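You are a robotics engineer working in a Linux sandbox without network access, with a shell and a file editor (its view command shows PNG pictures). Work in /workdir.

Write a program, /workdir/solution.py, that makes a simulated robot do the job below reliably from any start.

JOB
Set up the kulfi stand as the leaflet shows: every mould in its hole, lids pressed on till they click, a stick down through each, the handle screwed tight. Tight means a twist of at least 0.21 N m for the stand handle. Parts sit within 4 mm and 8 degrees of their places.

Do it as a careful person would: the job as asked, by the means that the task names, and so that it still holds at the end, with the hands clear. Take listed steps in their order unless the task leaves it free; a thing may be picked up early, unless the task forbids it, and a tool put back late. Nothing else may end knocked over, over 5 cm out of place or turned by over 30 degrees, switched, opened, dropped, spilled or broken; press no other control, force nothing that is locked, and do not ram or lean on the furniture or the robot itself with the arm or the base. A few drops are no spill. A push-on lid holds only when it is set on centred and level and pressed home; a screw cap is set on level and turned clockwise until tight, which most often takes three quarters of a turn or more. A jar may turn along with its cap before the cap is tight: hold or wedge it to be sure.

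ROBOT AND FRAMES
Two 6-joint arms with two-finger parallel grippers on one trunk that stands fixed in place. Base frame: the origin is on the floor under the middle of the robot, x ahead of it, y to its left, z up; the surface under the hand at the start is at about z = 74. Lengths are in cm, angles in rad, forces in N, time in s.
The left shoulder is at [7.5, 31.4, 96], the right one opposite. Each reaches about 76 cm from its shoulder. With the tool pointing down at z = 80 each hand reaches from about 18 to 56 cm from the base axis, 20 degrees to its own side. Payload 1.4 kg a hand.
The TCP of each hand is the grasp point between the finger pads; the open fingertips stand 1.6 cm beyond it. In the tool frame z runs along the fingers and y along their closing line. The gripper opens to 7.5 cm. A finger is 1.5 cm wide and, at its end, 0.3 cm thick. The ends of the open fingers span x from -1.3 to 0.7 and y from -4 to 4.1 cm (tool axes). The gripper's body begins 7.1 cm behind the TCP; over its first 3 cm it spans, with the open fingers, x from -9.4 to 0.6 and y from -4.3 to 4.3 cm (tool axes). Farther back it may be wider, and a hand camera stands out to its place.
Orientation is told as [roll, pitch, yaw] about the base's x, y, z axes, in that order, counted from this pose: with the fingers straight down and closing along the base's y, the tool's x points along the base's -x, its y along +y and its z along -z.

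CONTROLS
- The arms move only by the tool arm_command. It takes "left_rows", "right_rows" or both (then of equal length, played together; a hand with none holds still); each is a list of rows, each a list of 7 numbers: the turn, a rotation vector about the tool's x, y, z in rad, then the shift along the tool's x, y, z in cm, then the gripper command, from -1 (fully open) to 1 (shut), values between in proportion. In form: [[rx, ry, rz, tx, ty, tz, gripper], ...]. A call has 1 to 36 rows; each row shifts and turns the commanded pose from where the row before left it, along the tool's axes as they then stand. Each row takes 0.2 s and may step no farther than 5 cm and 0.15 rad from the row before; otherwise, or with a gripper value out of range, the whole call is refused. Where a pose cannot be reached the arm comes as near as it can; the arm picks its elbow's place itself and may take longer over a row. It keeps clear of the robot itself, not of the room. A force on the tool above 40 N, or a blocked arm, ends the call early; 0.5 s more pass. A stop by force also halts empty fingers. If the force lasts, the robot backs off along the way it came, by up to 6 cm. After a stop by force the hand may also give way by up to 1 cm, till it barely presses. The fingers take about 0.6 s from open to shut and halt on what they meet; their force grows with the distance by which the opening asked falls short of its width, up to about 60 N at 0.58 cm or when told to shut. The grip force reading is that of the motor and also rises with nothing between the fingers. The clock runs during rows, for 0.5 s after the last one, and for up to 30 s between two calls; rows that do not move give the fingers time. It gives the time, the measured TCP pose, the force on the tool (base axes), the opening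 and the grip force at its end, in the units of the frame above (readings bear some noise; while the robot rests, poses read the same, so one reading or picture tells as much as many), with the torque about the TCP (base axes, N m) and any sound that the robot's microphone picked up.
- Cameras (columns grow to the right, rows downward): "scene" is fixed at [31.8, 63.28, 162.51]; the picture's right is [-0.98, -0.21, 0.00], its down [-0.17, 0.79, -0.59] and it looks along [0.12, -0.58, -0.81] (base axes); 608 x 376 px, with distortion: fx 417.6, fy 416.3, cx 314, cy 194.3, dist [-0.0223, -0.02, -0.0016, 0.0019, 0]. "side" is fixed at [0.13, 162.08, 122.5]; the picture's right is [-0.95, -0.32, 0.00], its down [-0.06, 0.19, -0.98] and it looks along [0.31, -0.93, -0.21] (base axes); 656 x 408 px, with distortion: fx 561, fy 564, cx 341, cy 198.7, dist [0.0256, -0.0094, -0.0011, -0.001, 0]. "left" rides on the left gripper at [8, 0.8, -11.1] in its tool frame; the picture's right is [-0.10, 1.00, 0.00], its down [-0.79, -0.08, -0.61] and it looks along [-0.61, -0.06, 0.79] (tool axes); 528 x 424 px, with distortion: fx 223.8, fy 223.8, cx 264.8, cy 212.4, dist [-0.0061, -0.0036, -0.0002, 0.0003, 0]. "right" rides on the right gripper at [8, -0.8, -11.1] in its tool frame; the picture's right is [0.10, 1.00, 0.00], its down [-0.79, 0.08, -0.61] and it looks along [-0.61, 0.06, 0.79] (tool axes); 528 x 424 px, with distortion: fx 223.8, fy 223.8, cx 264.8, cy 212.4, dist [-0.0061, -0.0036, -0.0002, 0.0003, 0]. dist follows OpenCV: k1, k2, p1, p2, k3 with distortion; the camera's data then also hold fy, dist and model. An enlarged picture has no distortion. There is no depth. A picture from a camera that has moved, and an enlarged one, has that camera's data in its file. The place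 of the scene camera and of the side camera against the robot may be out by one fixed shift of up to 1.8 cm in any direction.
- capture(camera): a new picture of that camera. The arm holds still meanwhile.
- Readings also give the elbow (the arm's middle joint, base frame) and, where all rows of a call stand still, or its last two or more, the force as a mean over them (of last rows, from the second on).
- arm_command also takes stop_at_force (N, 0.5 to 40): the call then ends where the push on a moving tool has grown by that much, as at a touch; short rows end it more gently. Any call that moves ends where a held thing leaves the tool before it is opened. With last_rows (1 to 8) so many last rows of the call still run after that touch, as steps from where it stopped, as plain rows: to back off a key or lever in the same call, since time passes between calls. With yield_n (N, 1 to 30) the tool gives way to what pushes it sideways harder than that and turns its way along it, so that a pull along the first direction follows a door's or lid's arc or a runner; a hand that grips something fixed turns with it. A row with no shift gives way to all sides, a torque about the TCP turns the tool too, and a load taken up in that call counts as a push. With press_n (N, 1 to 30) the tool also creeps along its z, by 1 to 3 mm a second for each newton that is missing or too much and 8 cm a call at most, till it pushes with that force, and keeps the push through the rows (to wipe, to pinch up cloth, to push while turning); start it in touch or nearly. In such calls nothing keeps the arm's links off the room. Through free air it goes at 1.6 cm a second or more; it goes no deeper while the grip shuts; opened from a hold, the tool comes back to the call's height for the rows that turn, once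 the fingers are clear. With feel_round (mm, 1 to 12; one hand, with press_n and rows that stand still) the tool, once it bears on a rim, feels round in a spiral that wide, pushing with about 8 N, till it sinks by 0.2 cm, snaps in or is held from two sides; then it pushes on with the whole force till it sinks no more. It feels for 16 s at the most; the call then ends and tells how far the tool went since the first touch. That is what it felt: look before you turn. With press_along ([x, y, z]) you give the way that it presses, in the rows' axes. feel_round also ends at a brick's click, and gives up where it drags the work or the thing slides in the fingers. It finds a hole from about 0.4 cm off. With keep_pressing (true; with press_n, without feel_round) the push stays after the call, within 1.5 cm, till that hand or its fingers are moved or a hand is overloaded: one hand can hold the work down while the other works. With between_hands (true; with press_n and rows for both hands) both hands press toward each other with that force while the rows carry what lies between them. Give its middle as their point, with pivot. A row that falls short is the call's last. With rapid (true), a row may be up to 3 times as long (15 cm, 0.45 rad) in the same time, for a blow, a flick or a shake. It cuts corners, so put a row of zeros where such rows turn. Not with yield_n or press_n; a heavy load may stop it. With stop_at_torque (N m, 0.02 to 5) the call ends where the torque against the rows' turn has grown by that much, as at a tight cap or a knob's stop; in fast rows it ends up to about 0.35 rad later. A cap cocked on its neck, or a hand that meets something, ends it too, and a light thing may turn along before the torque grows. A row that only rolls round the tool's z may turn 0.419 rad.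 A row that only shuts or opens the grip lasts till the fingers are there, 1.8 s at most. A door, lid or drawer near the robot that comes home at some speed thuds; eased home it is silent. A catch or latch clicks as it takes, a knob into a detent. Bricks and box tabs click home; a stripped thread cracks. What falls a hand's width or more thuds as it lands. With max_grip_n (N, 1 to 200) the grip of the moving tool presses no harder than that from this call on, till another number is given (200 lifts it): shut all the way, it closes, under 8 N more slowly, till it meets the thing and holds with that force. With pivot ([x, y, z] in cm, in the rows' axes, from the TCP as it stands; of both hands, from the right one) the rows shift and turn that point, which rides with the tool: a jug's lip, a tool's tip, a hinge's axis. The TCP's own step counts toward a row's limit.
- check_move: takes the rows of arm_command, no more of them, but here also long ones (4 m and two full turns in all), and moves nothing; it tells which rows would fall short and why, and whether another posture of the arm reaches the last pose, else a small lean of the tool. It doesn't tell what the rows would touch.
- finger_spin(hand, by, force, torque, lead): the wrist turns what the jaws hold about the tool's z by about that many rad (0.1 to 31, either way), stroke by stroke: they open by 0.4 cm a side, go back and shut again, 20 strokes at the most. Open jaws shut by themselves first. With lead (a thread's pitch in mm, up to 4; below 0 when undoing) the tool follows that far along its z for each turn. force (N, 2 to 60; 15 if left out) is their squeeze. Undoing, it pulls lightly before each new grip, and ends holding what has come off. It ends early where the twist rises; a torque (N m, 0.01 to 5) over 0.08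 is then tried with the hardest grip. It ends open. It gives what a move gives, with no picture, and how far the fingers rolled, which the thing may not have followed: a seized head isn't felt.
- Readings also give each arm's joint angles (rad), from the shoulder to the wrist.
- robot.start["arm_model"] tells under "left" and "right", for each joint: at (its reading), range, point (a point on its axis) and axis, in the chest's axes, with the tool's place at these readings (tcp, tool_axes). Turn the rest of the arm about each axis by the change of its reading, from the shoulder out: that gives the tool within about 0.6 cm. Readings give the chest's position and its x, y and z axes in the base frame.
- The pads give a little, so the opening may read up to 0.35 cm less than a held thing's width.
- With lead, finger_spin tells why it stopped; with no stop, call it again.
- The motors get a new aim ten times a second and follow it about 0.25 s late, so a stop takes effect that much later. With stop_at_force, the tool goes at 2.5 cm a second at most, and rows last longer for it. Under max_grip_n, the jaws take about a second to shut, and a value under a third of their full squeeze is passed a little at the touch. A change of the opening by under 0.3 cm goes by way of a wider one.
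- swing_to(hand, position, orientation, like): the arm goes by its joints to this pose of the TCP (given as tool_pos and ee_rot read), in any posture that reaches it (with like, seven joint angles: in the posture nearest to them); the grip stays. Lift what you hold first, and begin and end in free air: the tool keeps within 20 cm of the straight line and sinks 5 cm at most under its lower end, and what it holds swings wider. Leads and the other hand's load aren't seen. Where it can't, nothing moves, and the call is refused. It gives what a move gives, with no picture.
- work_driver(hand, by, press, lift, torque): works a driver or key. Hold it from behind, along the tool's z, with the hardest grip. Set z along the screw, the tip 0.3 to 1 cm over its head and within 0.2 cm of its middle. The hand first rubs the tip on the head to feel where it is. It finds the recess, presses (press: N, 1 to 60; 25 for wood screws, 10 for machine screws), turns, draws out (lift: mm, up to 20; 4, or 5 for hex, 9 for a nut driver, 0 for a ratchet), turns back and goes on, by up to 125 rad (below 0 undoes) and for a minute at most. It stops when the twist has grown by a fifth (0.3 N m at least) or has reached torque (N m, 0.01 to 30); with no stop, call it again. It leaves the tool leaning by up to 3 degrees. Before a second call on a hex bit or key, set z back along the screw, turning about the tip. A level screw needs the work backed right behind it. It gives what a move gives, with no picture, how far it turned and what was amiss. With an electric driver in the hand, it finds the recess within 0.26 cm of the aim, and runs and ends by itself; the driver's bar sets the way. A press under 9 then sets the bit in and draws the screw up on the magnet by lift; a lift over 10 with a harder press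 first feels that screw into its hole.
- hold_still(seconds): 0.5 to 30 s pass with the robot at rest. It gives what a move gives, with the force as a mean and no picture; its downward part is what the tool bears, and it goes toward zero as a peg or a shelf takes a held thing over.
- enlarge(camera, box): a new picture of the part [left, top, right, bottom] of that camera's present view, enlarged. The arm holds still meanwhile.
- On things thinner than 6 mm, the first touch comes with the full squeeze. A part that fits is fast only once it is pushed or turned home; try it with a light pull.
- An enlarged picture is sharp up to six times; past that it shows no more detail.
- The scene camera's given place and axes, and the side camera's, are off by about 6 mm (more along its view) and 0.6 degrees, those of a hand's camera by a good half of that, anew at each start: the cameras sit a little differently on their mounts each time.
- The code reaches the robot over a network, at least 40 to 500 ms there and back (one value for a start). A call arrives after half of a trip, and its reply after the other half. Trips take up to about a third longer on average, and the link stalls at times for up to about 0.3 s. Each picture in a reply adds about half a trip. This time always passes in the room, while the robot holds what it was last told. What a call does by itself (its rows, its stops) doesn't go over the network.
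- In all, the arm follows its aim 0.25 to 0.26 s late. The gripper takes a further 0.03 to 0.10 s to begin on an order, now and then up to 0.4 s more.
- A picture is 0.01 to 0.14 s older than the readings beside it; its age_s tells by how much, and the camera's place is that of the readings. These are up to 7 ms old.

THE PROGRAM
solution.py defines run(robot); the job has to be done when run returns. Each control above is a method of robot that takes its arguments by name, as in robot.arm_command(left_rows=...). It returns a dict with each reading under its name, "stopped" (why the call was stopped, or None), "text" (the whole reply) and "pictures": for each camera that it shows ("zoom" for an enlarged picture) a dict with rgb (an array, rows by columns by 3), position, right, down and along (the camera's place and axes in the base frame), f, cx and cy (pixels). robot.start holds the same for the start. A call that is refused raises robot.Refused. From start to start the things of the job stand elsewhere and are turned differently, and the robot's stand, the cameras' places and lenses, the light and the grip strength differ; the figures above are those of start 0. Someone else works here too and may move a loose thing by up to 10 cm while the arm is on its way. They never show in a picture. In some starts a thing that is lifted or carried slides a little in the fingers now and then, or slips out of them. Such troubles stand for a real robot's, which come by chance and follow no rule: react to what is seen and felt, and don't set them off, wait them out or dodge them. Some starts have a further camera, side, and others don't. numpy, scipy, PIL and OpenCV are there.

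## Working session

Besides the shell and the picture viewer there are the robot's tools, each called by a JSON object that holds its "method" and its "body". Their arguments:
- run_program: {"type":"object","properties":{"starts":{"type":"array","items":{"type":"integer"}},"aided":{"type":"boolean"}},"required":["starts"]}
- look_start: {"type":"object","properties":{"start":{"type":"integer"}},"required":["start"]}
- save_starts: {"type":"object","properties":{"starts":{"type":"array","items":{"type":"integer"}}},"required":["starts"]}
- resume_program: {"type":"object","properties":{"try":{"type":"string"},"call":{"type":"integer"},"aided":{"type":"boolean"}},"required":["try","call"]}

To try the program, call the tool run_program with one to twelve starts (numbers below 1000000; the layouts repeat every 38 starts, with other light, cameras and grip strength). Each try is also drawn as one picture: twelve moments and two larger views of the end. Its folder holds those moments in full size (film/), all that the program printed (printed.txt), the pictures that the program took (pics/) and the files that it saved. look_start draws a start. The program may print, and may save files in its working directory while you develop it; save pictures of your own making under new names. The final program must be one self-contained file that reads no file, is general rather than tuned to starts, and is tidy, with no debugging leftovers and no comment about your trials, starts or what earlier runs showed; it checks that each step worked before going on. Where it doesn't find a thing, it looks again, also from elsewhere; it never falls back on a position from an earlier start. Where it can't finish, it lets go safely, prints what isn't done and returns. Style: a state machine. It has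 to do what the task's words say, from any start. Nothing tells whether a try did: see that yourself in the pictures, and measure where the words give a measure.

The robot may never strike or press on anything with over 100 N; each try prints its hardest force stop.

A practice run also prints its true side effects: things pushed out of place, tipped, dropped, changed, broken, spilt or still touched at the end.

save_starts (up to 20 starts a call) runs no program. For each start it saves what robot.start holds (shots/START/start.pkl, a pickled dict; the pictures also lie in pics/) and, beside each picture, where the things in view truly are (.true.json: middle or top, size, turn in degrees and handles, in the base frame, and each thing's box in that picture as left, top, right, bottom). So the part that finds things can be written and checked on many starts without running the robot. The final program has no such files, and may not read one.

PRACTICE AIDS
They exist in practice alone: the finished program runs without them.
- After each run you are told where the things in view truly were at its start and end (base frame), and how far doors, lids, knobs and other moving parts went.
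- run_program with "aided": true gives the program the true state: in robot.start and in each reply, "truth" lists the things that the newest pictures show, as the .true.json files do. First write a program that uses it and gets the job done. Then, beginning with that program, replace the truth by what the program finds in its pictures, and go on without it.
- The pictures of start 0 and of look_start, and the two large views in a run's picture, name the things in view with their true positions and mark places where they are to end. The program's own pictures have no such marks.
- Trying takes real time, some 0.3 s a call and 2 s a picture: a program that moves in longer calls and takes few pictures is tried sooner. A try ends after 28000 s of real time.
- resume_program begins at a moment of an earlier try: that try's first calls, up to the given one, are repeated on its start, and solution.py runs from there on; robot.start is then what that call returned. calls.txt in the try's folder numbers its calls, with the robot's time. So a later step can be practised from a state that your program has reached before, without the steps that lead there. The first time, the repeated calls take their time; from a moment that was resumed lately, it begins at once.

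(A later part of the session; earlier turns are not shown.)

```bash
cd /workdir; cat src/a_basics.py src/b_shapes.py
```

```text
"""Sets up the kulfi stand: plate, moulds, lids, sticks, handle.

The outlines of the parts are fitted to the hand cameras' pictures. The same fit
finds how far each arm truly is from its readings. A state machine goes through
the leaflet's steps and checks each before the next. Lengths in cm, angles in rad.
"""
from collections import namedtuple
from itertools import chain, islice, product

import cv2
import numpy as np
from scipy.spatial import ConvexHull
from scipy.spatial.distance import cdist
from scipy.spatial.transform import Rotation

UP = np.array([0.0, 0.0, 1.0])
TOOL_DOWN = np.diag([-1.0, 1.0, -1.0])
TABLE, NEAR_EDGE = 74.0, 28.0


class Trouble(Exception):
    """A step did not work out."""


class StandMoved(Trouble):
    """The stand does not show where it was."""


class Slip(Trouble):
    """A load has left the fingers."""


# ---------------------------------------------------------------- geometry

def unit(v):
    return v / np.maximum(np.linalg.norm(v, axis=-1, keepdims=True), 1e-9)


def length(v):
    return float(np.linalg.norm(v))


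def flat(v):
    return np.asarray(v, float) * [1, 1, 0]


def at_height(point, z):
    return np.array([point[0], point[1], z])


def heading(angle):
    return np.stack([np.cos(angle), np.sin(angle), 0 * angle], -1)


def bearing(v):
    return float(np.arctan2(v[1], v[0]))


def turn_by(vector):
    return cv2.Rodrigues(np.asarray(vector, float))[0]


def turn_of(matrix):
    return Rotation.from_matrix(matrix).as_rotvec()


def turn_onto(a, b):
    """The shortest turn that takes direction a to direction b."""
    axis = np.cross(a, b)
    return turn_by(unit(axis) * np.arctan2(length(axis), np.dot(a, b)))


def grid(*axes):
    return np.stack(np.meshgrid(*axes, indexing="ij"), -1).reshape(-1, len(axes))


class Pose:
    def __init__(self, p=(0, 0, 0), R=None):
        self.p = np.array(p, float)
        self.R = np.eye(3) if R is None else np.array(R, float)

    def __matmul__(self, other):
        return Pose(self.p + self.R @ other.p, self.R @ other.R)

    def inverse(self):
        return Pose(-self.R.T @ self.p, self.R.T)

    def carry(self, points):
        return np.asarray(points, float) @ self.R.T + self.p

    def local(self, points):
        return (np.asarray(points, float) - self.p) @ self.R

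    def moved(self, shift, turn=(0, 0, 0)):
        return Pose(self.p + shift, turn_by(turn) @ self.R)

    def turned(self, turn, pivot):
        R = turn_by(turn)
        return Pose(pivot + R @ (self.p - pivot), R @ self.R)

    def gap_to(self, other):
        return np.r_[other.p - self.p, turn_of(other.R @ self.R.T)]

    @property
    def axis(self):
        return self.R[:, 2]

    @property
    def tilt(self):
        return float(np.arccos(np.clip(self.R[2, 2], -1, 1)))


# ---------------------------------------------------------------- the parts' shapes

# How an edge looks, in the channels grey, green and warm: inside minus outside.
BRIGHT, DARK, GREEN, WARM, ANY = np.array(
    [[1, 0, 0], [-1, 0, 0], [0, 1, 0], [0, 0, 1], [0, 0, 0]], np.float32)

TRAY_HEIGHT = 1.2
RIM_RADIUS, COLLAR_TOP, STUD_TOP, DISH_FLOOR = 8.6, 5.3, 8.2, 0.3
PLATE_TOP, HUB_RADIUS, HUB_TOP, HOLE_CIRCLE, HOLE_RADIUS = 0.16, 1.2, 1.6, 6.0, 1.98
MOULD_FOOT, MOULD_RADIUS, MOULD_FLOOR, MOULD_TOP = 1.35, 2.2, 0.2, 8.8
LID_RADIUS, LID_SEAT, LID_DECK, TUBE_RADIUS, LID_TOP = 2.5, 1.0, 1.2, 0.7, 2.0
STICK_RADIUS, STICK_TOP = 0.275, 13.0
THREAD_START, KNOB_RADIUS, KNOB_FOOT, HANDLE_TOP = 0.57, 1.5, 7.8, 9.6
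TRAY_SIZES = {"wide tray": 15.5, "narrow tray": 13.06}
RACK, RACK_AT = (1.52, 12.1, 2.95), (9.55, 0, TRAY_HEIGHT)
HOLES = HOLE_CIRCLE * heading(np.arange(6) * np.pi / 3)
OPEN = 7.5


def spread(span, step, least=3):
    count = int(np.clip(span / step, least, 160))
    return (np.arange(count) + 0.5) / count


class Edge:
    """trace(eye, step) gives points on the edge, its direction and its outward side."""

    def __init__(self, look, weight):
        self.look, self.weight = look, weight


class Ring(Edge):
    def __init__(self, z, radius, look, weight=1.0, half=None, centre=(0, 0, 0)):
        super().__init__(look, weight)
        self.centre, self.radius, self.half = at_height(centre, z), radius, half

    def trace(self, eye, step):
        out = heading(2 * np.pi * spread(2 * np.pi * self.radius, step, 12))
        points = self.centre + self.radius * out
        facing = np.sum(out * (eye - points), 1) * (eye[2] - self.centre[2])
        keep = {None: facing == facing, "far": facing < 0, "near": facing > 0}[self.half]
        return points[keep], np.cross(UP, out[keep]), out[keep]


class Flanks(Edge):
    def __init__(self, z0, z1, r0, r1, look, weight=1.0):
        super().__init__(look, weight)
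        self.z0, self.z1, self.r0, self.slope = z0, z1, r0, (r1 - r0) / (z1 - z0)

    def trace(self, eye, step):
        cosine = (self.r0 + self.slope * (eye[2] - self.z0)) / max(length(eye[:2]), 1e-6)
        if abs(cosine) > 0.95:
            return (np.zeros((0, 3)),) * 3
        span = self.z1 - self.z0
        rise = span * spread(span * length(eye[:2]) / length(eye), step, 2)
        out = heading(bearing(eye) + np.repeat([-1, 1], len(rise)) * np.arccos(cosine))
        rise = np.tile(rise, 2)[:, None]
        return out * (self.r0 + self.slope * rise) + UP * (self.z0 + rise), unit(out * self.slope + UP), out


class Line(Edge):
    def __init__(self, a, b, out, look, weight=1.0, half=None):
        super().__init__(look, weight)
        self.a, self.b, self.out, self.half = np.array(a, float), np.array(b, float), np.array(out, float), half

    def trace(self, eye, step):
        if self.half and (self.out @ (eye - self.a) > 0) != (self.half == "near"):
            return (np.zeros((0, 3)),) * 3
        points = self.a + spread(length(self.b - self.a), step)[:, None] * (self.b - self.a)
        return points, np.tile(unit(self.b - self.a), (len(points), 1)), np.tile(self.out, (len(points), 1))


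def box_edges(hx, hy, height, look, weight, near_weight, centre=(0, 0, 0)):
    edges = []
    for out, reach, width in (((1, 0, 0), hx, hy), ((-1, 0, 0), hx, hy), ((0, 1, 0), hy, hx), ((0, -1, 0), hy, hx)):
        middle, along = np.multiply(out, reach) + centre, np.cross(UP, out) * (width - 0.4)
        edges.append(Line(middle - along + UP * height, middle + along + UP * height, out, look, weight, "far"))
        edges.append(Line(middle - along, middle + along, out, look, near_weight, "near"))
    return edges


def drum(z0, z1, r0, r1=None):
    rim = heading(np.arange(16) * np.pi / 8)
    return np.r_[rim * r0 + UP * z0, rim * (r1 or r0) + UP * z1]


def block(xs, ys, zs):
    return grid(xs, ys, zs).astype(float)


class Shape:
    """Edges to look for, and convex solids that hide what lies behind them."""

    def __init__(self, edges=(), solids=()):
        self.edges, self.solids = list(edges), list(solids)
        self.faces = [np.unique(ConvexHull(s).equations.round(5), axis=0) for s in self.solids]
        corners = np.concatenate(self.solids) if self.solids else np.zeros((1, 3))
        self.middle, self.top = (corners.min(0) + corners.max(0)) / 2, corners[:, 2].max()
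        self.reach = float(np.linalg.norm(corners - self.middle, axis=1).max())


def finger_shape(side):
    """One finger, from the middle of its tip's inner edge, in tool axes."""
    tip = [(0.55, 0, 0), (-0.5, 0, 0), (0.6, 0.25, 0), (-0.5, 0.25, 0)]
    knee = [(0.9, 0, -3.0), (-3.2, 0.1, -3.0), (0.9, 0.68, -3.0), (-3.2, 0.68, -3.0)]
    root = [(1.15, 0.3, -8.2), (-9.4, 0.3, -8.2), (1.15, 2.7, -8.2), (-9.4, 2.7, -8.2)]
    return Shape(solids=[np.array(a + b) * [1, side, 1] for a, b in ((tip, knee), (knee, root))])


def open_jaws_shape():
    outer = [(0.79, 0.154, -0.113), (0.883, 0.63, -3.076), (1.041, 1.888, -6.387)]
    inner = [(0.492, 0.008, 0.0), (-0.492, 0.006, 0.0), (-1.747, 0.002, -1.44), (-4.028, 0.15, -4.031)]
    edges = []
    for side in (-1, 1):
        for corners, out in ((outer, side), (inner, -side)):
            corners = (np.array(corners) + [0, OPEN / 2, 0]) * [1, side, 1]
            edges += [Line(a, b, (0, out, 0), DARK) for a, b in zip(corners, corners[1:])]
        edges.append(Line((0.58, side * (OPEN / 2 + 0.02), 0), (0.58, side * (OPEN / 2 + 0.1), 0), UP, DARK, 4.0))
    return Shape(edges)


def mould_radius(z):
    return MOULD_FOOT + (MOULD_RADIUS - MOULD_FOOT) * z / MOULD_TOP


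def tray_edges(kind):
    return box_edges(TRAY_SIZES[kind], TRAY_SIZES[kind], 1.0, DARK, 0.6, 0.2)


SHAPES = {
    "stand": Shape(
        [Ring(0.9, 8.5, ANY, 0.15, "far"), Ring(0.9, 8.5, ANY, 0.15, "near"),
         Flanks(0.7, 4.6, 0.7, 0.7, ANY), Ring(COLLAR_TOP, 1.5, ANY, 0.5),
         Flanks(COLLAR_TOP + 0.2, STUD_TOP - 0.2, 0.4, 0.4, ANY), Ring(STUD_TOP, 0.36, ANY, 0.5, "far")],
        [drum(0, 4.8, 0.7), drum(4.8, COLLAR_TOP, 1.5), drum(COLLAR_TOP, STUD_TOP, 0.4)]),
    "plate": Shape(
        [Ring(PLATE_TOP, RIM_RADIUS, ANY, 1.0, "far"), Ring(PLATE_TOP / 2, RIM_RADIUS, ANY, 0.5, "near"),
         Ring(HUB_TOP, 0.44, DARK), Flanks(0.3, HUB_TOP - 0.1, HUB_RADIUS, HUB_RADIUS, ANY, 0.5)]
        + [Ring(PLATE_TOP, HOLE_RADIUS, ANY, 1.0, "near", hole) for hole in HOLES]
        + [Ring(PLATE_TOP / 2, HOLE_RADIUS, ANY, 0.5, "far", hole) for hole in HOLES],
        [drum(0, PLATE_TOP, RIM_RADIUS), drum(PLATE_TOP, HUB_TOP, HUB_RADIUS)]),
    "mould": Shape(
        [Ring(MOULD_TOP, MOULD_RADIUS - 0.02, ANY),
         Flanks(0.3, 8.5, mould_radius(0.3), mould_radius(8.5), ANY), Ring(0.05, MOULD_FOOT, ANY, 0.3, "near")],
        [drum(0, MOULD_TOP, MOULD_FOOT, MOULD_RADIUS)]),
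    "lid": Shape(
        [Ring(LID_DECK - 0.03, LID_RADIUS, GREEN, 1.0, "far"), Ring(0, LID_RADIUS, GREEN, 1.0, "near"),
         Flanks(0.1, LID_DECK - 0.1, LID_RADIUS, LID_RADIUS, GREEN), Ring(LID_TOP, 0.45, DARK, 0.5)],
        [drum(0, LID_DECK, LID_RADIUS), drum(LID_DECK, LID_TOP, TUBE_RADIUS)]),
    "stick": Shape(
        [Flanks(0.15, STICK_TOP - 0.15, STICK_RADIUS, STICK_RADIUS, WARM),
         Ring(STICK_TOP, STICK_RADIUS - 0.03, WARM, 1.0, "far"), Ring(0, STICK_RADIUS - 0.03, WARM, 1.0, "near")],
        [drum(0, STICK_TOP, STICK_RADIUS)]),
    "handle": Shape(
        [Flanks(0.1, 1.6, 1.0, 1.0, ANY), Ring(0, 1.0, ANY, 0.5, "near"), Flanks(2.6, KNOB_FOOT, 0.48, 0.48, ANY),
         Flanks(KNOB_FOOT + 0.3, HANDLE_TOP - 0.3, 1.45, 1.45, DARK, 0.7),
         Ring(HANDLE_TOP, 1.4, DARK, 0.7, "far"), Ring(KNOB_FOOT, 1.4, DARK, 0.5, "near")],
        [drum(0, 1.9, 1.0), drum(1.9, KNOB_FOOT, 0.48), drum(KNOB_FOOT, HANDLE_TOP, KNOB_RADIUS)]),
    "wide tray": Shape(tray_edges("wide tray")),
    "narrow tray": Shape(
        tray_edges("narrow tray")[2:] + box_edges(*RACK, WARM, 0.5, 0.2, RACK_AT),
        [block((-RACK[0], RACK[0]), np.linspace(-RACK[1], RACK[1], 9), (0, RACK[2])) + RACK_AT]),
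    "finger-": finger_shape(-1),
    "finger+": finger_shape(1),
    "palm": Shape(solids=[block((-9.4, 1.2), (-4.6, 4.6), (-22, -7.9))]),
    "open jaws": open_jaws_shape(),
}


Traits = namedtuple("Traits", "count radius spins")
TRAITS = {
    "wide tray": Traits(1, 0.0, np.radians([-12, -6, 0, 6, 12])),
    "narrow tray": Traits(1, 0.0, np.radians([-12, -6, 0, 6, 12])),
    "stand": Traits(1, RIM_RADIUS, [0.0]),
    "plate": Traits(1, RIM_RADIUS, np.radians(np.arange(0, 60, 10))),
    "mould": Traits(6, MOULD_RADIUS, [0.0]),
    "lid": Traits(6, LID_RADIUS, [0.0]),
    "stick": Traits(6, STICK_RADIUS, [0.0]),
    "handle": Traits(1, KNOB_RADIUS, [0.0]),
}


SLOPES = {"mould": 0.096, "stick": 0.0, "handle": 0.055}  # of the long parts' axes, when they lie on their sides
FOOT_RADII = {"mould": MOULD_FOOT, "stick": STICK_RADIUS, "handle": 1.0}


def lying(kind, share, slope=None):
    """A long part that lies on its side, or leans at this slope, with that share of its length over the origin."""
    R = turn_by([0, np.pi / 2 - (slope or SLOPES[kind]), 0])
    return Pose((UP * FOOT_RADII[kind] - [share * SHAPES[kind].top, 0, 0]) * R[0, 2], R)


class Body:
    """A thing whose pose is known; the origin is the middle of its foot."""

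    def __init__(self, kind, pose):
        self.kind, self.shape, self.pose = kind, SHAPES[kind], pose
        self.holder = None
        self.in_hand = None
        self.mouth = None
        self.slot = None
        self.support = 0.0
        self.shown = 0

    @property
    def p(self):
        return self.pose.p

    @property
    def fallen(self):
        return self.pose.tilt > 0.17

    def point(self, z):
        return self.pose.carry(UP * z)

    def box(self, margin=0.0):
        """Points that enclose it."""
        reach = TRAITS[self.kind].radius + margin
        return self.pose.carry(drum(-margin, self.shape.top + margin, reach))

    def clearance(self, points):
        """How near these points come to it."""
        local = self.pose.local(points)
        return min([(local @ faces[:, :3].T + faces[:, 3]).max(1).min() for faces in self.shape.faces], default=np.inf)

    def upright_at(self, place):
        return Pose(place, turn_onto(self.pose.axis, UP) @ self.pose.R)

    def nudge(self, change):
        self.pose = self.pose.moved(change[:3], change[3:])
```

```bash
cd /workdir; cat src/c_view.py src/d_hand.py
```

```text
# ---------------------------------------------------------------- pictures

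Marks = namedtuple("Marks", "points uv normal look weight owner")


class View:
    """A picture with its camera."""

    def __init__(self, picture, eye):
        self.eye = eye
        self.rgb = np.ascontiguousarray(picture["rgb"])
        self.size = np.array(self.rgb.shape[1::-1])
        axes = np.array([picture["right"], picture["down"], picture["along"]]).T
        self.pose = Pose(picture["position"], Rotation.from_matrix(axes).as_matrix())
        self.f = np.array([picture["f"], picture.get("fy", picture["f"])])
        self.c = np.array([picture["cx"], picture["cy"]])
        self.dist = np.array(picture.get("dist", np.zeros(5)), float)
        r, g, b = cv2.GaussianBlur(self.rgb.astype(np.float32), (0, 0), 0.6).transpose(2, 0, 1)
        self.channels = np.dstack([0.3 * r + 0.59 * g + 0.11 * b, 1.5 * g - 0.75 * (r + b), r - b])
        self.heeded, self.slopes, self.hands = np.ones(self.rgb.shape, np.float32), {}, None

    def mute(self, marks):
        """Leaves the edges at these marks out of all later ratings."""
        for (u, v), scale in zip(marks.uv.round().astype(int).tolist(), self.per_cm(marks.points)):
            cv2.circle(self.heeded, (u, v), int(1.5 + 0.12 * scale), (0, 0, 0), -1)
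        self.slopes = {}

    def pixels(self, points):
        X = self.pose.local(points)
        z = np.maximum(X[..., 2], 0.5)
        x, y = X[..., 0] / z, X[..., 1] / z
        k1, k2, p1, p2, k3 = self.dist
        r2 = np.minimum(x * x + y * y, 3.0)
        g = 1 + r2 * (k1 + r2 * (k2 + r2 * k3))
        return np.stack([x * g + 2 * p1 * x * y + p2 * (r2 + 2 * x * x),
                         y * g + 2 * p2 * x * y + p1 * (r2 + 2 * y * y)], -1) * self.f + self.c

    def inside(self, uv):
        return np.all((uv > 3) & (uv < self.size - 4), -1)

    def per_cm(self, points):
        return self.f[0] / np.maximum(self.pose.local(points)[..., 2], 5.0)

    @staticmethod
    def sample(image, uv):
        spots = uv.reshape(-1, 2).astype(np.float32)
        padded = np.r_[spots, np.zeros((256 - len(spots) % 256, 2), np.float32)].reshape(-1, 256, 2)
        values = cv2.remap(image, padded, None, cv2.INTER_LINEAR, borderMode=cv2.BORDER_REPLICATE)
        return values.reshape(-1, 3)[:len(spots)].reshape(*uv.shape[:-1], 3)

    def hidden(self, points, owner, blockers):
        """Which points lie behind a solid of one of the blockers."""
        hidden = np.zeros(len(points), bool)
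        sight = unit(points - self.pose.p)
        for body in blockers:
            middle = body.pose.carry(body.shape.middle) - self.pose.p
            near = np.flatnonzero(middle @ middle - (sight @ middle) ** 2 < (body.shape.reach + 0.3) ** 2)
            if not len(near):
                continue
            start = body.pose.local(points[near])
            way = body.pose.local(self.pose.p) - start
            own = np.array([owner[i] is body for i in near])
            margin = np.where(own, -0.04, 0.08)[:, None]
            skip = np.where(own, 0.0, 0.2 / np.linalg.norm(way, axis=1))
            for faces in body.shape.faces:
                closing = way @ faces[:, :3].T + 1e-9
                t = (margin - start @ faces[:, :3].T - faces[:, 3]) / closing
                enter = np.maximum(np.where(closing < 0, t, -np.inf).max(1), skip)
                hidden[near] |= enter < np.minimum(np.where(closing > 0, t, np.inf).min(1), 1.0)
        return hidden

    def marks(self, bodies, blockers, spacing=4.0, crop=True):
        """Points on the bodies' edges that this picture should show."""
        rows = []
        for body in bodies:
            eye = body.pose.local(self.pose.p)
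            step = spacing / self.per_cm(body.pose.carry(body.shape.middle))
            for edge in body.shape.edges:
                points, along, out = edge.trace(eye, step)
                count = len(points)
                rows.append((body.pose.carry(points), along @ body.pose.R.T, out @ body.pose.R.T,
                             np.tile(edge.look, (count, 1)), np.full(count, edge.weight), np.full(count, body)))
        points, along, out, look, weight, owner = (np.concatenate(column) for column in zip(*rows))
        uv = self.pixels(points)
        keep = np.flatnonzero((self.inside(uv) | (not crop)) & (self.pose.local(points)[:, 2] > 3))
        keep = keep[~self.hidden(points[keep], owner[keep], blockers)]
        points, uv = points[keep], uv[keep]
        normal = unit(self.pixels(points + 0.01 * along[keep]) - uv)[:, ::-1] * [-1, 1]
        normal *= np.where(np.sum(normal * (self.pixels(points + 0.01 * out[keep]) - uv), 1) < 0, -1, 1)[:, None]
        return Marks(points, uv, normal, look[keep], weight[keep], owner[keep])

    @staticmethod
    def contrast(slope, look):
        """The part of a slope in three channels that counts for an edge of this look."""
        either = np.sqrt(slope ** 2 @ np.float32([1.0, 0.3, 0.3]))
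        return np.where(look.any(-1), np.sum(slope * look, -1), either)

    def offsets(self, marks, reach):
        """How far the nearest fitting edge lies from each mark, in pixels, and how clear it is."""
        span = np.ceil(reach.max()) + 1.5
        steps = np.arange(-span, span + 0.1, 0.5)
        spots = marks.uv[:, None] + steps[:, None] * marks.normal[:, None]
        along = 1.3 * marks.normal[:, None, ::-1] * [-1, 1]
        profile = sum(self.sample(self.channels, spots + k * along) for k in (-1, 0, 1)) / 3
        slope = self.contrast((profile[:, :-4] - profile[:, 4:]) / 2, marks.look[:, None])
        before, here, after, steps = slope[:, :-2], slope[:, 1:-1], slope[:, 2:], steps[3:-3]
        peak = (here >= before) & (here > after) & (here > 1) & (np.abs(steps) <= reach[:, None])
        merit = np.where(peak, np.sqrt(np.abs(here)) * np.exp(-(steps / reach[:, None]) ** 2), 0)
        best = np.arange(len(merit)), merit.argmax(1)
        a, b, c = before[best], here[best], after[best]
        offset = steps[best[1]] + 0.25 * (a - c) / np.minimum(a - 2 * b + c, -1e-3)
        found = merit[best] > 0
        return np.where(found, offset, 0), np.where(found, np.clip((b - 1) / 4, 0, 1), 0)

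    def agreement(self, marks, uv, blur):
        """From -1 to 1: how well the picture at uv has the marks' edges."""
        if blur not in self.slopes:
            sharp = [cv2.Sobel(self.channels, cv2.CV_32F, *d) * self.heeded for d in ((1, 0), (0, 1))]
            self.slopes[blur] = [cv2.GaussianBlur(slope, (0, 0), blur) * (-blur / 8) for slope in sharp]
        du, dv = (self.sample(slope, uv) for slope in self.slopes[blur])
        nu, nv = marks.normal[:, :1].astype(np.float32), marks.normal[:, 1:].astype(np.float32)
        across = self.contrast(du * nu + dv * nv, marks.look)
        along = self.contrast(dv * nu - du * nv, marks.look) ** 2
        keyed = marks.look.any(-1)
        return (across * np.abs(across) - np.where(keyed, 0, along)) / (across ** 2 + along + np.where(keyed, 20, 4))

    def rate(self, bodies, shifts, blockers, blur):
        """How well the picture would bear these bodies out after each of the shifts."""
        marks = self.marks(bodies, bodies, spacing=3 * blur, crop=False)
        if len(marks.uv) < 4:
            return np.zeros(len(shifts))
        rates = np.stack([self.pixels(marks.points + e) - self.pixels(marks.points - e) for e in np.eye(3) / 2])
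        uv = marks.uv + np.tensordot(shifts, rates, 1)
        weight = marks.weight * self.inside(uv) * ~self.hidden(marks.points, marks.owner, blockers)
        weight = weight * self.sample(self.heeded, uv)[..., 0]
        return np.sum(weight * self.agreement(marks, uv, blur), 1) / np.maximum(weight.sum(1), 0.6 * marks.weight.sum())
# ---------------------------------------------------------------- arms

class Hand:
    """One arm. Its frame lies between the fingertips, with the tool's axes.

    errors: joint zeros (6), sag (3), foot shift (3) and lean (2), camera shift (3) and
    turn (3), and a remainder (6) that holds only near the present pose.
    """
    JOINTS = [0, 1, 3, 4, 5, 6]
    STIFFNESS = np.array([80.0, 78.0, 85.0, 13.0, 10.0, 10.0])
    DOUBT = np.r_[0.008, 0.012, 0.008, 0.05, 0.025, 0.04, [0.012] * 3, 1.2, 0.7, 0.5, [0.012] * 2,
                  [0.35] * 3, [0.006] * 3, [0.06] * 3, [0.0025] * 3]

    def __init__(self, robot, side):
        self.robot, self.side, self.partner = robot, side, None
        start = robot.start
        model = start["arm_model"][side]
        chest = Pose(start["chest position"], np.array(start["chest axes"]).T)
        self.q0 = np.array(model["at"])[self.JOINTS]
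        self.limits = np.array(model["range"])[self.JOINTS]
        self.hinges = chest.carry(np.array(model["point"])[self.JOINTS])
        self.axes = unit(np.array(model["axis"])[self.JOINTS] @ chest.R.T)
        self.tool0 = chest @ Pose(model["tcp"], Rotation.from_matrix(np.array(model["tool_axes"]).T).as_matrix())
        self.foot = self.hinges[0]
        self.errors, self.slot = np.zeros(len(self.DOUBT)), None
        self.q, self.load, self.grasp, self.opening, self.travelled = self.q0, None, None, OPEN, 0.0
        self.note(start)
        self.command, self.lead, self.held_width, self.sounds = self.reading, np.zeros(6), 0.0, []
        self.lens = View(start["pictures"][side], self)
        self.mount = self.reading.inverse() @ self.lens.pose
        self.tips = self.mount.inverse() @ Pose(UP * 1.6)

    # -- kinematics

    def forward(self, q):
        """The tool's pose as the motors would read it, and its change with each joint."""
        link, axes, hinges = Pose(), [], []
        for axis, hinge, angle in zip(self.axes, self.hinges, q - self.q0):
            axes.append(link.R @ axis)
            hinges.append(link.carry(hinge))
            link = link @ Pose().turned(axis * angle, hinge)
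        tool = link @ self.tool0
        return tool, np.r_[np.cross(axes, tool.p - np.array(hinges)).T, np.array(axes).T]

    def camera(self, q=None):
        """The camera's true pose, and its change with each of the errors."""
        q, e = self.q if q is None else q, self.errors
        levers = self.forward(q)[1][2, 1:4] / 30
        tool, joints = self.forward(q + e[:6] + np.r_[0, e[6:9] * levers, 0, 0])
        tool = tool.turned(np.r_[e[12:14], 0], self.foot).moved(e[9:12])
        camera = (tool @ Pose(e[14:17], turn_by(e[17:20])) @ self.mount).moved(e[20:23], e[23:26])

        def turns(axes, pivot):
            return np.r_[np.cross(axes.T, camera.p - pivot).T, axes]

        joints = turns(joints[3:], tool.p) + np.r_[joints[:3], np.zeros((3, 6))]
        return camera, np.c_[joints, joints[:, 1:4] * levers, np.eye(6)[:, :3], turns(np.eye(3)[:, :2], self.foot),
                             np.r_[tool.R, np.zeros((3, 3))], turns(tool.R, tool.p), np.eye(6)]

    def frame(self, q=None):
        return self.camera(q)[0] @ self.tips

    def solve(self, goal, pose_at, q=None):
        """Joint angles at which pose_at gives the goal, and what is left over."""
        q = (self.q if q is None else q).copy()
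        scale = np.r_[1, 1, 1, 20, 20, 20]
        for _ in range(40):
            gap = pose_at(q).gap_to(goal) * scale
            if length(gap) < 0.004:
                break
            J = self.forward(q)[1] * scale[:, None]
            step = np.linalg.solve(J.T @ J + 0.1 * np.eye(6), J.T @ gap)
            q += step * min(1.0, 0.3 / np.abs(step).max())
        return q, length(gap)

    def joints_for(self, frame, spare=0.0):
        """Joint angles that put the fingertips at this frame; None if the arm has not so much room to spare."""
        seed = np.array([(bearing(frame.p - self.foot)) * self.axes[0, 2], 0.6, 1.2, 1.0, np.pi / 2, 0.0])
        q, left_over = self.solve(frame, self.frame, seed)
        low, high = self.limits.T.copy()
        low[1:3] = -0.6, 0.4 + spare
        return q if left_over < 0.05 and np.all((q > low + spare) & (q < high - spare)) else None

    def reaches(self, *frames, spare=0.1):
        return all(self.joints_for(frame, spare) is not None for frame in frames)

    def within_reach(self, frame):
        """The frame, leaning out by as much more as the arm needs to get there."""
        side = np.cross(unit(flat(frame.p - self.foot)), UP)
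        leaning = (frame.moved(0.0, side * angle) for angle in np.radians([0, 2, 5, 9, 14, 20, -5, -10]))
        return next(filter(self.reaches, leaning), frame)

    def stance(self, point, pitch, turn=0.0):
        """Fingertips at a point, leaning out by pitch, turned from the arm's own heading by turn."""
        azimuth = bearing(np.asarray(point) - self.foot) + turn
        return Pose(point, turn_by(UP * azimuth) @ turn_by([0, -pitch, 0]) @ TOOL_DOWN)

    def bodies(self):
        frame = self.frame()
        return [Body("palm", frame)] + [
            Body(name, frame @ Pose([0, side * self.width / 2, 0])) for name, side in (("finger-", -1), ("finger+", 1))]

    # -- readings

    def note(self, reply):
        turn = Rotation.from_euler("xyz", reply[self.side + "_ee_rot"]).as_matrix()
        self.q = np.array(reply[self.side + "_joint angles"])[self.JOINTS]
        self.read(Pose(reply[self.side + "_tool_pos"], turn @ TOOL_DOWN))
        self.width = reply[self.side + "_gripper_width"]
        self.force = np.array(reply[self.side + "_contact_force"])
        self.torque = np.array(reply[self.side + "_ft_torque"])
        self.reply = reply

    def read(self, tool):
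        self.reading = tool
        self.q = self.solve(tool, lambda q: self.forward(q)[0])[0]
        if self.load:
            self.load.pose = self.frame() @ self.load.in_hand

    def picture(self, points=None, most=6.0):
        """A picture; with points, enlarged to the part that shows them."""
        if points is None:
            picture = self.robot.capture(camera=self.side)["pictures"][self.side]
        else:
            self.lens.pose = self.camera()[0]
            uv, size = self.lens.pixels(np.asarray(points)), self.lens.size
            half = size / 2 * np.clip((np.ptp(uv, axis=0) / size).max(), 1 / most, 1.0)
            middle = np.clip((uv.min(0) + uv.max(0)) / 2, half, size - half)
            box = [int(v) for v in np.r_[np.ceil(middle - half), np.floor(middle + half)]]
            picture = self.robot.enlarge(camera=self.side, box=box)["pictures"]["zoom"]
        view = View(picture, self)
        drift = self.mount.gap_to(self.reading.inverse() @ view.pose) / 2
        self.mount = self.mount.moved(drift[:3], drift[3:])
        self.read(view.pose @ self.mount.inverse())
        return view

    # -- motion

    def rows_to(self, tools, step, turn, pause):
        """Rows along straight lines through these poses, each with the pose that it ends at."""
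        here = self.command
        for tool, stride in zip(tools, np.broadcast_to(step, len(tools))):
            gap = here.gap_to(tool)
            count = int(max(np.ceil(length(gap[:3]) / stride), np.ceil(length(gap[3:]) / turn), 1))
            self.travelled += length(gap[:3]) + 20 * length(gap[3:])
            for _ in range(count):
                row = np.r_[gap[3:] @ here.R, gap[:3] @ here.R] / count
                here = here.moved(gap[:3] / count, gap[3:] / count)
                yield row, here
            yield from [(np.zeros(6), here)] * pause

    def play(self, tools, step=3.0, turn=0.12, pause=0, rest=0, **options):
        """Commands the tool through these poses, as the motors read them."""
        grip = float(np.clip(1 - 2 * self.opening / OPEN, -1, 1))
        plan = list(self.rows_to(tools, step, turn, pause))
        plan += [(np.zeros(6), plan[-1][1] if plan else self.command)] * rest
        for first in range(0, len(plan), 36):
            rows, poses = zip(*plan[first:first + 36])
            reply = self.robot.arm_command(**{self.side + "_rows": [[*map(float, row), grip] for row in rows]}, **options)
            cut_short = reply["stopped"] or "out of reach" in reply["text"]
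            self.take_in(reply, None if cut_short or "press_n" in options else poses[-1])
            if cut_short:
                break
        return reply

    def take_in(self, reply, command=None):
        self.note(reply)
        self.partner.note(reply)
        self.command = command or self.reading
        self.sounds += [line for line in reply["text"].splitlines() if line.startswith("heard")]
        if self.load and self.width < 0.9 * self.held_width - 0.2:
            log('   SLIP', self.load.kind, self.load.p, self.width, self.held_width)
            raise Slip(f"the {self.load.kind} slipped out of the {self.side} hand")

    def joints(self, frame):
        q = self.joints_for(frame)
        if q is None:
            raise Trouble(f"the {self.side} hand cannot reach {frame.p.round(1)}")
        return q

    def tool_at(self, q):
        return self.forward(q + self.lead)[0]

    def go(self, *frames, **options):
        return self.play([self.tool_at(self.joints(frame)) for frame in frames], **options)

    def settle(self, frame, via=()):
        """Leads the soft joints until the hand is at the frame; gives how far off it still is."""
        q = self.joints(frame)
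        way = [self.joints(corner) for corner in via]
        for _ in range(7):
            self.play([self.tool_at(corner) for corner in (*way, q)], step=1.0)
            way, miss = [], frame.p - self.frame().p
            log('     settle', miss, self.lead * 1000)
            if length(miss[:2]) < 0.12 and abs(miss[2]) < 0.15 or length(miss) > 1.0:
                break
            self.lead = np.clip(self.lead + 0.65 * (q - self.q), -0.04, 0.04)
        return length(miss)

    def lower(self, frame, height, within):
        """Brings the load's foot down to this height over where the frame has it, and in line with that.

        The joints' friction changes side at every reversal, so the hand is only steered while it sinks.
        """
        foot, rises = self.load.in_hand.p, 0
        for _ in range(20):
            miss = self.load.p - frame.carry(foot)
            log('     lower', miss, self.lead * 1000)
            aims = self.solve(self.command, lambda q: self.forward(q)[0])[0]
            self.lead = np.clip(aims - 0.65 * self.q - 0.35 * self.joints(frame.moved(UP * miss[2])), -0.05, 0.05)
            if miss[2] > height + 0.1:
                self.go(frame.moved(UP * min(miss[2] - 0.28, 0.8 + 0.2 * miss[2])), step=0.7)
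            elif length(miss[:2]) > within and rises < 2:
                self.go(frame.moved(UP * (height + 1.5)), frame.moved(UP * (height + 0.6)), step=0.7, pause=1)
                rises += 1
            else:
                return
        raise Trouble(f"the {self.load.kind} does not come down")

    def roll(self, angle, pace, **options):
        """Turns the wrist alone; clockwise from above while the fingers point down."""
        halves = [self.command @ Pose(R=turn_by(UP * angle * share)) for share in (0.5, 1.0)]
        return self.play(halves, turn=pace, **options)

    def press(self, q, newtons):
        """Aims past the joint angles q by just what the soft joints need to push straight down."""
        levers = self.forward(q)[1][2] / 100
        self.play([self.forward(q - newtons * levers / self.STIFFNESS)[0]], step=0.6, turn=0.04, rest=1)

    def grip(self, opening, force=None):
        self.opening = opening
        self.play([], rest=2, **({"max_grip_n": force} if force else {}))
```

```bash
cd /workdir; cat src/e_world.py src/f_eyes.py
```

```text
# ---------------------------------------------------------------- what stands where

SEEN, FAIR, FAINT = 0.5, 0.42, 0.33  # how well the pictures must bear a thing out
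Guess = namedtuple("Guess", "shift rise lean slide", defaults=[0.0] * 4)


class World:
    """The things' poses and the arms' errors, with their joint uncertainty."""

    def __init__(self, hands):
        self.hands, self.bodies = hands, []
        self.cov = np.zeros((0, 0))
        for hand in hands:
            self.enrol(hand, Hand.DOUBT)

    def enrol(self, member, doubt):
        size = len(self.cov)
        member.slot = np.arange(size, size + len(doubt))
        self.cov = np.pad(self.cov, (0, len(doubt)))
        self.forget(member.slot, doubt)

    def forget(self, slot, doubt):
        self.cov[slot, :] = self.cov[:, slot] = 0
        self.cov[slot, slot] = np.square(doubt)

    def add(self, body, doubt):
        self.bodies.append(body)
        self.enrol(body, doubt)
        return body

    def drop(self, body):
        self.bodies = [other for other in self.bodies if other is not body]

    def snapshot(self):
        return (self.cov.copy(), [hand.errors.copy() for hand in self.hands],
                [(body, body.pose, body.in_hand) for body in self.bodies])

    def restore(self, snapshot):
        cov, errors, bodies = snapshot
        self.cov, self.bodies = cov.copy(), [body for body, _, _ in bodies]
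        for body, pose, in_hand in bodies:
            body.pose, body.in_hand = pose, in_hand
        for hand, error in zip(self.hands, errors):
            hand.errors = error.copy()
            hand.read(hand.reading)

    def loosen(self, bodies, shift=0.0, spin=0.0, lean=0.0, rise=0.0, pivot=None):
        """Allows that these bodies have moved, all as one."""
        pivot = bodies[0].p if pivot is None else pivot
        effect = np.zeros((len(self.cov), 6))
        for body in bodies:
            effect[body.slot] = np.eye(6)
            effect[body.slot[:3], 3:] = np.cross(np.eye(3), body.p - pivot).T
        effect *= [shift, shift, rise, lean, lean, spin]
        self.cov += effect @ effect.T

    def of_kind(self, kind):
        return [body for body in self.bodies if body.kind == kind]

    def one(self, kind):
        return self.of_kind(kind)[0]

    def hand_bodies(self):
        return [body for hand in self.hands for body in hand.bodies()]

    def blockers(self, view):
        return [body for body in self.bodies if body.shape.solids] + (view.hands or self.hand_bodies())

    def floor_at(self, points):
        """The height of the table, a tray or the mounted plate under these points."""
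        level = np.full(np.shape(points)[:-1], TABLE)
        for body in self.bodies:
            across = body.pose.local(points)[..., :2]
            if body.kind in TRAY_SIZES:
                level[np.abs(across).max(-1) < TRAY_SIZES[body.kind]] = TABLE + TRAY_HEIGHT
            elif body.kind == "plate" and body.mouth:
                level[np.linalg.norm(across, axis=-1) < RIM_RADIUS] = body.p[2] + PLATE_TOP
        return level

    def clearance(self, points, ignore):
        """How near these points come to the things."""
        return min([body.clearance(points) for body in self.bodies
                    if body not in ignore and length(flat(body.p - points[0])) < 32], default=np.inf)

    def aim(self, views):
        for view in views:
            view.pose = view.eye.camera()[0] if view.eye else view.pose

    def keep(self, view):
        """Unties a fitted picture from its arm, which may then move on, and explains away the known edges in it."""
        view.hands, view.eye = self.hand_bodies(), None
        view.mute(view.marks(self.bodies, self.blockers(view), spacing=1.5))
        return view

    def pictures(self, hands, points=None):
        """New pictures; what has moved since the last ones is a little less sure."""
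        for hand in self.hands:
            remainder = hand.slot[20:]
            if hand.travelled > 6:
                hand.errors[20:] = 0
                self.forget(remainder, Hand.DOUBT[20:])
                self.cov[hand.slot, hand.slot] += (0.01 * Hand.DOUBT) ** 2
            elif hand.travelled:
                self.cov[remainder, remainder] += (0.5 * Hand.DOUBT[20:]) ** 2
            hand.travelled = 0.0
            hand.read(hand.reading)
        for body in self.bodies:
            self.cov[body.slot[:2], body.slot[:2]] += 0.004 ** 2
        return [hand.picture(points) for hand in hands]

    def correct(self, step):
        for body in self.bodies:
            body.nudge(step[body.slot])
            if body.holder:
                body.in_hand = body.holder.frame().inverse() @ body.pose
        for hand in self.hands:
            hand.errors = hand.errors + step[hand.slot]
            hand.read(hand.reading)

    def pin(self, view, body, place):
        """Takes in that the body shows on the line of sight to this place."""
        camera, effect = view.eye.camera()
        ray = place - camera.p
        across = np.eye(3)[:2] - np.outer(ray[:2] / ray[2], UP)
        H = np.zeros((2, len(self.cov)))
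        H[:, body.slot[:3]] = across
        H[:, view.eye.slot] = -across @ (effect[:3] + np.cross(effect[3:].T, ray).T)
        gain = self.cov @ H.T @ np.linalg.inv(H @ self.cov @ H.T + np.eye(2) * (0.008 * length(ray)) ** 2)
        self.cov = self.cov - gain @ H @ self.cov
        self.correct(gain @ across @ (place - body.p))

    def fit(self, views, bodies=None, rounds=(3.0, 2.0, 1.2, 0.6, 0.3, 0.0), blockers=None):
        """Brings the things and the arms' errors in line with the edges in these pictures."""
        bodies = self.bodies if bodies is None else bodies
        known, change = np.linalg.inv(self.cov), np.zeros(len(self.cov))
        for sigmas in rounds:
            cameras = {hand: hand.camera() for hand in self.hands}
            self.aim(views)
            seen, pull = np.zeros_like(known), np.zeros(len(known))
            for view in views:
                marks = view.marks(bodies, self.blockers(view) if blockers is None else blockers)
                if not len(marks.uv):
                    continue
                J = self.sensitivity(view, marks, cameras)
                grain = 0.5 + 0.015 * view.per_cm(marks.points)
                reach = np.clip(sigmas * np.sqrt(np.sum(J @ self.cov * J, 1)), 3 * grain, 24)
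                offset, clarity = view.offsets(marks, reach)
                weight = marks.weight * clarity / (1 + (3 * offset / reach) ** 2) / (reach / 1.5) ** 2
                seen += J.T @ (J * weight[:, None])
                pull += J.T @ (weight * offset)
            step = np.linalg.solve(known + seen, pull - known @ change)
            change += step
            self.correct(step)
        self.cov = np.linalg.inv(known + seen)
        self.cov = (self.cov + self.cov.T) / 2
        self.judge(views, bodies)

    def follow(self, views, body, pivot, guesses):
        """Fits the pictures under each guess of how this body has strayed, and keeps the best."""
        before, results = self.snapshot(), []
        for guess in guesses:
            self.restore(before)
            body.pose = body.pose.moved(-guess.slide * body.pose.axis)
            self.loosen([body], shift=guess.shift, rise=guess.rise, lean=guess.lean, pivot=pivot)
            self.fit(views)
            log('      guess', tuple(guess), round(body.support, 3), body.p)
            handicap = 0.0 if not results else 0.04 if body.support > SEEN else 0.15
            results.append((body.support - handicap, self.snapshot()))
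            if body.support > 0.75:
                break
        self.restore(max(results, key=lambda result: result[0])[1])
        self.judge(views, self.bodies)

    def sensitivity(self, view, marks, cameras):
        """How each mark moves across its edge with each unknown."""
        slope = np.stack([np.sum((view.pixels(marks.points + 0.01 * e) - marks.uv) * marks.normal, 1) * 100
                          for e in np.eye(3)], 1)

        def rigid(rows, pivot):
            return np.c_[slope[rows], np.cross(marks.points[rows] - pivot, slope[rows])]

        J = np.zeros((len(slope), len(self.cov)))
        if view.eye:
            camera, effect = cameras[view.eye]
            J[:, view.eye.slot] = -rigid(slice(None), camera.p) @ effect
        for body in set(marks.owner):
            rows = np.flatnonzero(marks.owner == body)
            J[np.ix_(rows, body.slot)] = rigid(rows, body.p)
            if body.holder:
                camera, effect = cameras[body.holder]
                J[np.ix_(rows, body.holder.slot)] += rigid(rows, camera.p) @ effect
        return J

    def judge(self, views, bodies):
        """Notes for each body how much of it should show, and how well the pictures bear it out."""
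        self.aim(views)
        total = {body: np.zeros(2) for body in bodies}
        for view in views:
            marks = view.marks(bodies, self.blockers(view))
            if len(marks.uv):
                any_ground = np.array([[bool(b.holder or b.mouth and b.kind == "stick")] for b in marks.owner])
                plain = marks._replace(look=marks.look * ~any_ground)
                agreement = np.maximum(view.agreement(marks, marks.uv, 1.0), view.agreement(plain, marks.uv, 1.0))
                for body in set(marks.owner):
                    rows = marks.owner == body
                    total[body] += [marks.weight[rows] @ agreement[rows], marks.weight[rows].sum()]
        for body, (agreed, weight) in total.items():
            body.support, body.shown = agreed / max(weight, 1e-6), weight

    def candidates(self, view, figure, centre, radius, spins=(0.0,), z=None, allowed=None, coarse=1.0, ignore=()):
        """Poses within radius of centre at which a figure, a list of (kind, pose), may stand; the best first."""
        self.aim([view])
        blockers = [b for b in self.blockers(view) if b not in ignore and (b.holder or b.mouth or b.kind != figure[0][0])]
        steps, tile = np.arange(-5, 6) * 0.3 * coarse, 3.0 * coarse
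        offsets = np.arange(-np.ceil(radius / tile), np.ceil(radius / tile) + 1) * tile
        raised, found = figure[0][1].carry(SHAPES[figure[0][0]].middle), []
        for middle in flat(centre) + grid(offsets, offsets, [0.0]):
            middle[2] = self.floor_at(middle) if z is None else z
            places = middle + grid(steps, steps, [0.0])
            places = places[np.linalg.norm(flat(places - centre), axis=1) <= radius]
            places = places[allowed(places)] if allowed else places
            if not len(places) or not view.inside(view.pixels(middle + raised)):
                continue
            for spin in spins:
                pose = Pose(middle, turn_by(UP * spin))
                bodies = [Body(kind, pose @ place) for kind, place in figure]
                scores = view.rate(bodies, places - middle, blockers, 1.5 * coarse)
                found.append((float(scores.max()), Pose(places[scores.argmax()], pose.R)))
        found.sort(key=lambda item: -item[0])
        apart = []
        for score, pose in found:
            if all(length(flat(pose.p - other.p)) > 2.0 or pose.R[0] @ other.R[0] < 0 for _, other in apart):
                apart.append((score, pose))
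        return apart
# ---------------------------------------------------------------- finding things

RIGHT_TRAY, LEFT_TRAY, MIDDLE = np.array([[47.0, -21.0, TABLE], [44.0, 31.0, TABLE], [50.0, 6.0, TABLE]])
LOOKOUTS = {
    "right": [((30, -23, 98), 24, 0), ((38, -14, 95), 20, -20), ((36, -30, 92), 30, 35), ((40, -8, 93), 22, 10)],
    "left": [((28, 31, 100), 24, 0), ((36, 20, 98), 25, 25), ((36, 38, 98), 32, -30), ((38, 16, 94), 22, -10)],
}


def doubt_of(kind, shift):
    lean = 0.025 if kind == "stick" else 0.002
    return [shift, shift, 0.03, lean, lean, 0.08]


def occupied(world, kind, place, but=None):
    return any(body is not but and not body.holder and body.kind not in TRAY_SIZES
               and length(flat(body.p - place)) < max(TRAITS[kind].radius + TRAITS[body.kind].radius - 0.8, 2.0)
               for body in world.bodies)


def black_knob(view, height=HANDLE_TOP - 0.8):
    """A test of places: does a black knob show at this height above them?"""
    limit = 0.3 * np.percentile(view.channels[..., 0], 85)
    spots = UP * (height + np.linspace(-0.8, 0.8, 5))[:, None, None]
    return lambda places: np.median(view.sample(view.channels, view.pixels(places + spots))[..., 0], 0) < limit


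def discover(world, view, kind, centre, radius, **options):
    """Adds the things of a kind that this picture shows and that are not known yet."""
    traits = TRAITS[kind]
    if len(world.of_kind(kind)) == traits.count:
        return
    found = world.candidates(view, [(kind, Pose())], centre, radius, traits.spins, **options)
    camera = view.pose
    for score, pose in found[:14]:
        if score < 0.35 or len(world.of_kind(kind)) == traits.count:
            break
        place = view.eye.camera()[0].carry(camera.local(pose.p))
        if traits.radius and occupied(world, kind, place):
            continue
        before = world.snapshot()
        body = world.add(Body(kind, pose), doubt_of(kind, 20.0))
        world.pin(view, body, place)
        world.fit([view], [body])
        log('   try', kind, round(score,2), pose.p, '->', body.p, round(body.support,2), round(body.shown))
        if body.support < SEEN:
            world.restore(before)


def hunches(world, views, kind, centre, radius):
    """Scores and poses at which one picture suggests a part, each at the distance that suits the other pictures."""
    rests = [(Pose(), TRAITS[kind].spins, 1.0)]
    if kind in SLOPES:
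        rests += [(lying(kind, 0.9, slope), np.radians(np.arange(0, 360, 7 if kind == "stick" else 12)), 1.4)
                  for slope in (None, 0.6, 1.1)]
    for view, (rest, spins, coarse) in product(views, rests):
        allowed = black_knob(view, rest.carry(UP * 0.9 * HANDLE_TOP)[2]) if kind == "handle" else None
        for _, pose in world.candidates(view, [(kind, rest)], centre, radius, spins, centre[2], allowed, coarse)[:4]:
            body = Body(kind, pose @ rest)
            ray = body.point(body.shape.top / 2) - view.pose.p
            shifts = np.arange(-1.4, 4.0, 0.2)[:, None] * ray / ray[2]
            scores = sum(other.rate([body], shifts, world.blockers(other), 2.0) for other in views)
            yield scores.max(), body.pose.moved(shifts[scores.argmax()])


def sighting(world, views, kind, pose):
    """Fits a part near this pose to the kept pictures; gives how well they bear it out, and where."""
    before = world.snapshot()
    body = world.add(Body(kind, pose), [0.3] * 3 + [0.01] * 3)
    world.loosen([body], spin=0.1, lean=0.12, pivot=body.point(body.shape.top / 2))
    world.fit(views, [body], rounds=(3.0, 3.0, 2.0, 2.0, 1.2, 0.6, 0.3, 0.0))
    scores = sorted(view.rate([body], np.zeros((1, 3)), world.blockers(view), 1.3)[0] for view in views)
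    log('   again', kind, pose.carry(body.shape.middle), '->', body.point(body.shape.top / 2), body.pose.axis, np.array(scores))
    world.restore(before)
    return np.mean(scores[-3:]), body.pose


def recognise(world, view, body, radius):
    """Ties an arm's picture to a known thing that shows within radius of where it should."""
    for score, pose in world.candidates(view, [(body.kind, Pose())], body.p, radius, z=body.p[2])[:1]:
        log('   recognise', body.kind, round(score,2), pose.p, body.p)
        if score > 0.4:
            world.pin(view, body, pose.p)


def mean_support(bodies):
    return sum(body.support * body.shown for body in bodies) / max(sum(body.shown for body in bodies), 1e-6)


def regain(world, views, group, radius):
    """Finds a group of things again that has been shifted or turned as a whole."""
    origin = Pose(group[0].p)
    figure = [(body.kind, origin.inverse() @ body.pose) for body in group]
    spins = np.radians(np.arange(-30, 30, 6)) if len(group) > 1 else [0.0]
    for score, pose in world.candidates(views[0], figure, origin.p, radius, spins, z=origin.p[2], ignore=group)[:3]:
        before = world.snapshot()
        for body, (_, place) in zip(group, figure):
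            body.pose = pose @ place
        world.loosen(group, shift=0.3, spin=0.05)
        world.fit(views)
        log('   regain', round(score, 2), pose.p, turn_of(pose.R), mean_support(group))
        if mean_support(group) > SEEN:
            return True
        world.restore(before)
    return False


def take_stock(world, view):
    """Drops the things that this picture disproves, and adds those that it shows."""
    if world.bodies:
        world.fit([view])
    for body in [b for b in world.bodies if b.kind not in TRAY_SIZES]:
        if body.shown > 12 and body.support < SEEN:
            world.follow([view], body, body.p, [Guess(), Guess(shift=0.8)])
            log('   weak', body.kind, body.p, body.support, body.shown)
            if body.support < 0.25:
                world.drop(body)
    if view.eye.side == "right":
        discover(world, view, "lid", RIGHT_TRAY, 26, z=TABLE + TRAY_HEIGHT)
        discover(world, view, "plate", RIGHT_TRAY, 20, z=TABLE + TRAY_HEIGHT)
        discover(world, view, "wide tray", RIGHT_TRAY, 10, z=TABLE, coarse=2.5)
    else:
        discover(world, view, "narrow tray", LEFT_TRAY, 10, z=TABLE, coarse=2.5)
        for tray in world.of_kind("narrow tray"):
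            discover(world, view, "mould", tray.p, 15)
            discover(world, view, "stick", tray.pose.carry(RACK_AT), RACK[1] - 0.5,
                     allowed=lambda places: np.abs(tray.pose.local(places)[:, 0] - RACK_AT[0]) < 0.3)
    discover(world, view, "stand", MIDDLE, 15, z=TABLE)
    discover(world, view, "handle", RIGHT_TRAY, 24, allowed=black_knob(view))


def measure_jaws(world, view):
    """Finds where the fingertips truly are against the hand's camera."""
    hand = view.eye
    first = hand.robot.start["pictures"][hand.side]
    view = View({**first, "rgb": np.maximum(view.rgb, first["rgb"])}, hand)
    before = world.snapshot()
    jaws = world.add(Body("open jaws", hand.frame()), [0.3] * 3 + [0.006] * 3)
    jaws.holder, jaws.in_hand = hand, Pose()
    world.fit([view], [jaws], rounds=(3.0, 2.0, 1.2, 0.8, 0.5, 0.3, 0.0, 0.0), blockers=[])
    hand.tips = hand.tips @ jaws.in_hand
    log('jaws', hand.side, jaws.in_hand.p, np.degrees(turn_of(jaws.in_hand.R)), jaws.support)
    world.restore(before)


def go_near(world, hand, point, pitch, turn):
    """Goes to a lookout, or a little nearer or farther if the arm has no room for it."""
    frames = [hand.stance(np.add(point, [out, 0, 0]), np.radians(pitch), np.radians(turn)) for out in (0, 2, -2, 4, -4)]
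    hand.opening = OPEN
    travel(world, hand, next(filter(hand.reaches, frames), frames[0]))


def survey(world, hand, first_time):
    for number, (point, pitch, turn) in enumerate(LOOKOUTS[hand.side]):
        go_near(world, hand, point, pitch, turn)
        view, = world.pictures([hand])
        if first_time and number == 0:
            measure_jaws(world, view)
            for stand in world.of_kind("stand"):
                recognise(world, view, stand, 9.0)
                for lid in sorted(world.of_kind("lid"), key=lambda lid: length(lid.p - stand.p)):
                    recognise(world, view, lid, 2.5)
        take_stock(world, view)
        log(hand.side, number, ' '.join('%s:%.2f' % (b.kind[:3], b.support) for b in world.bodies if b.shown > 5))
    go_near(world, hand, *LOOKOUTS[hand.side][0])
```

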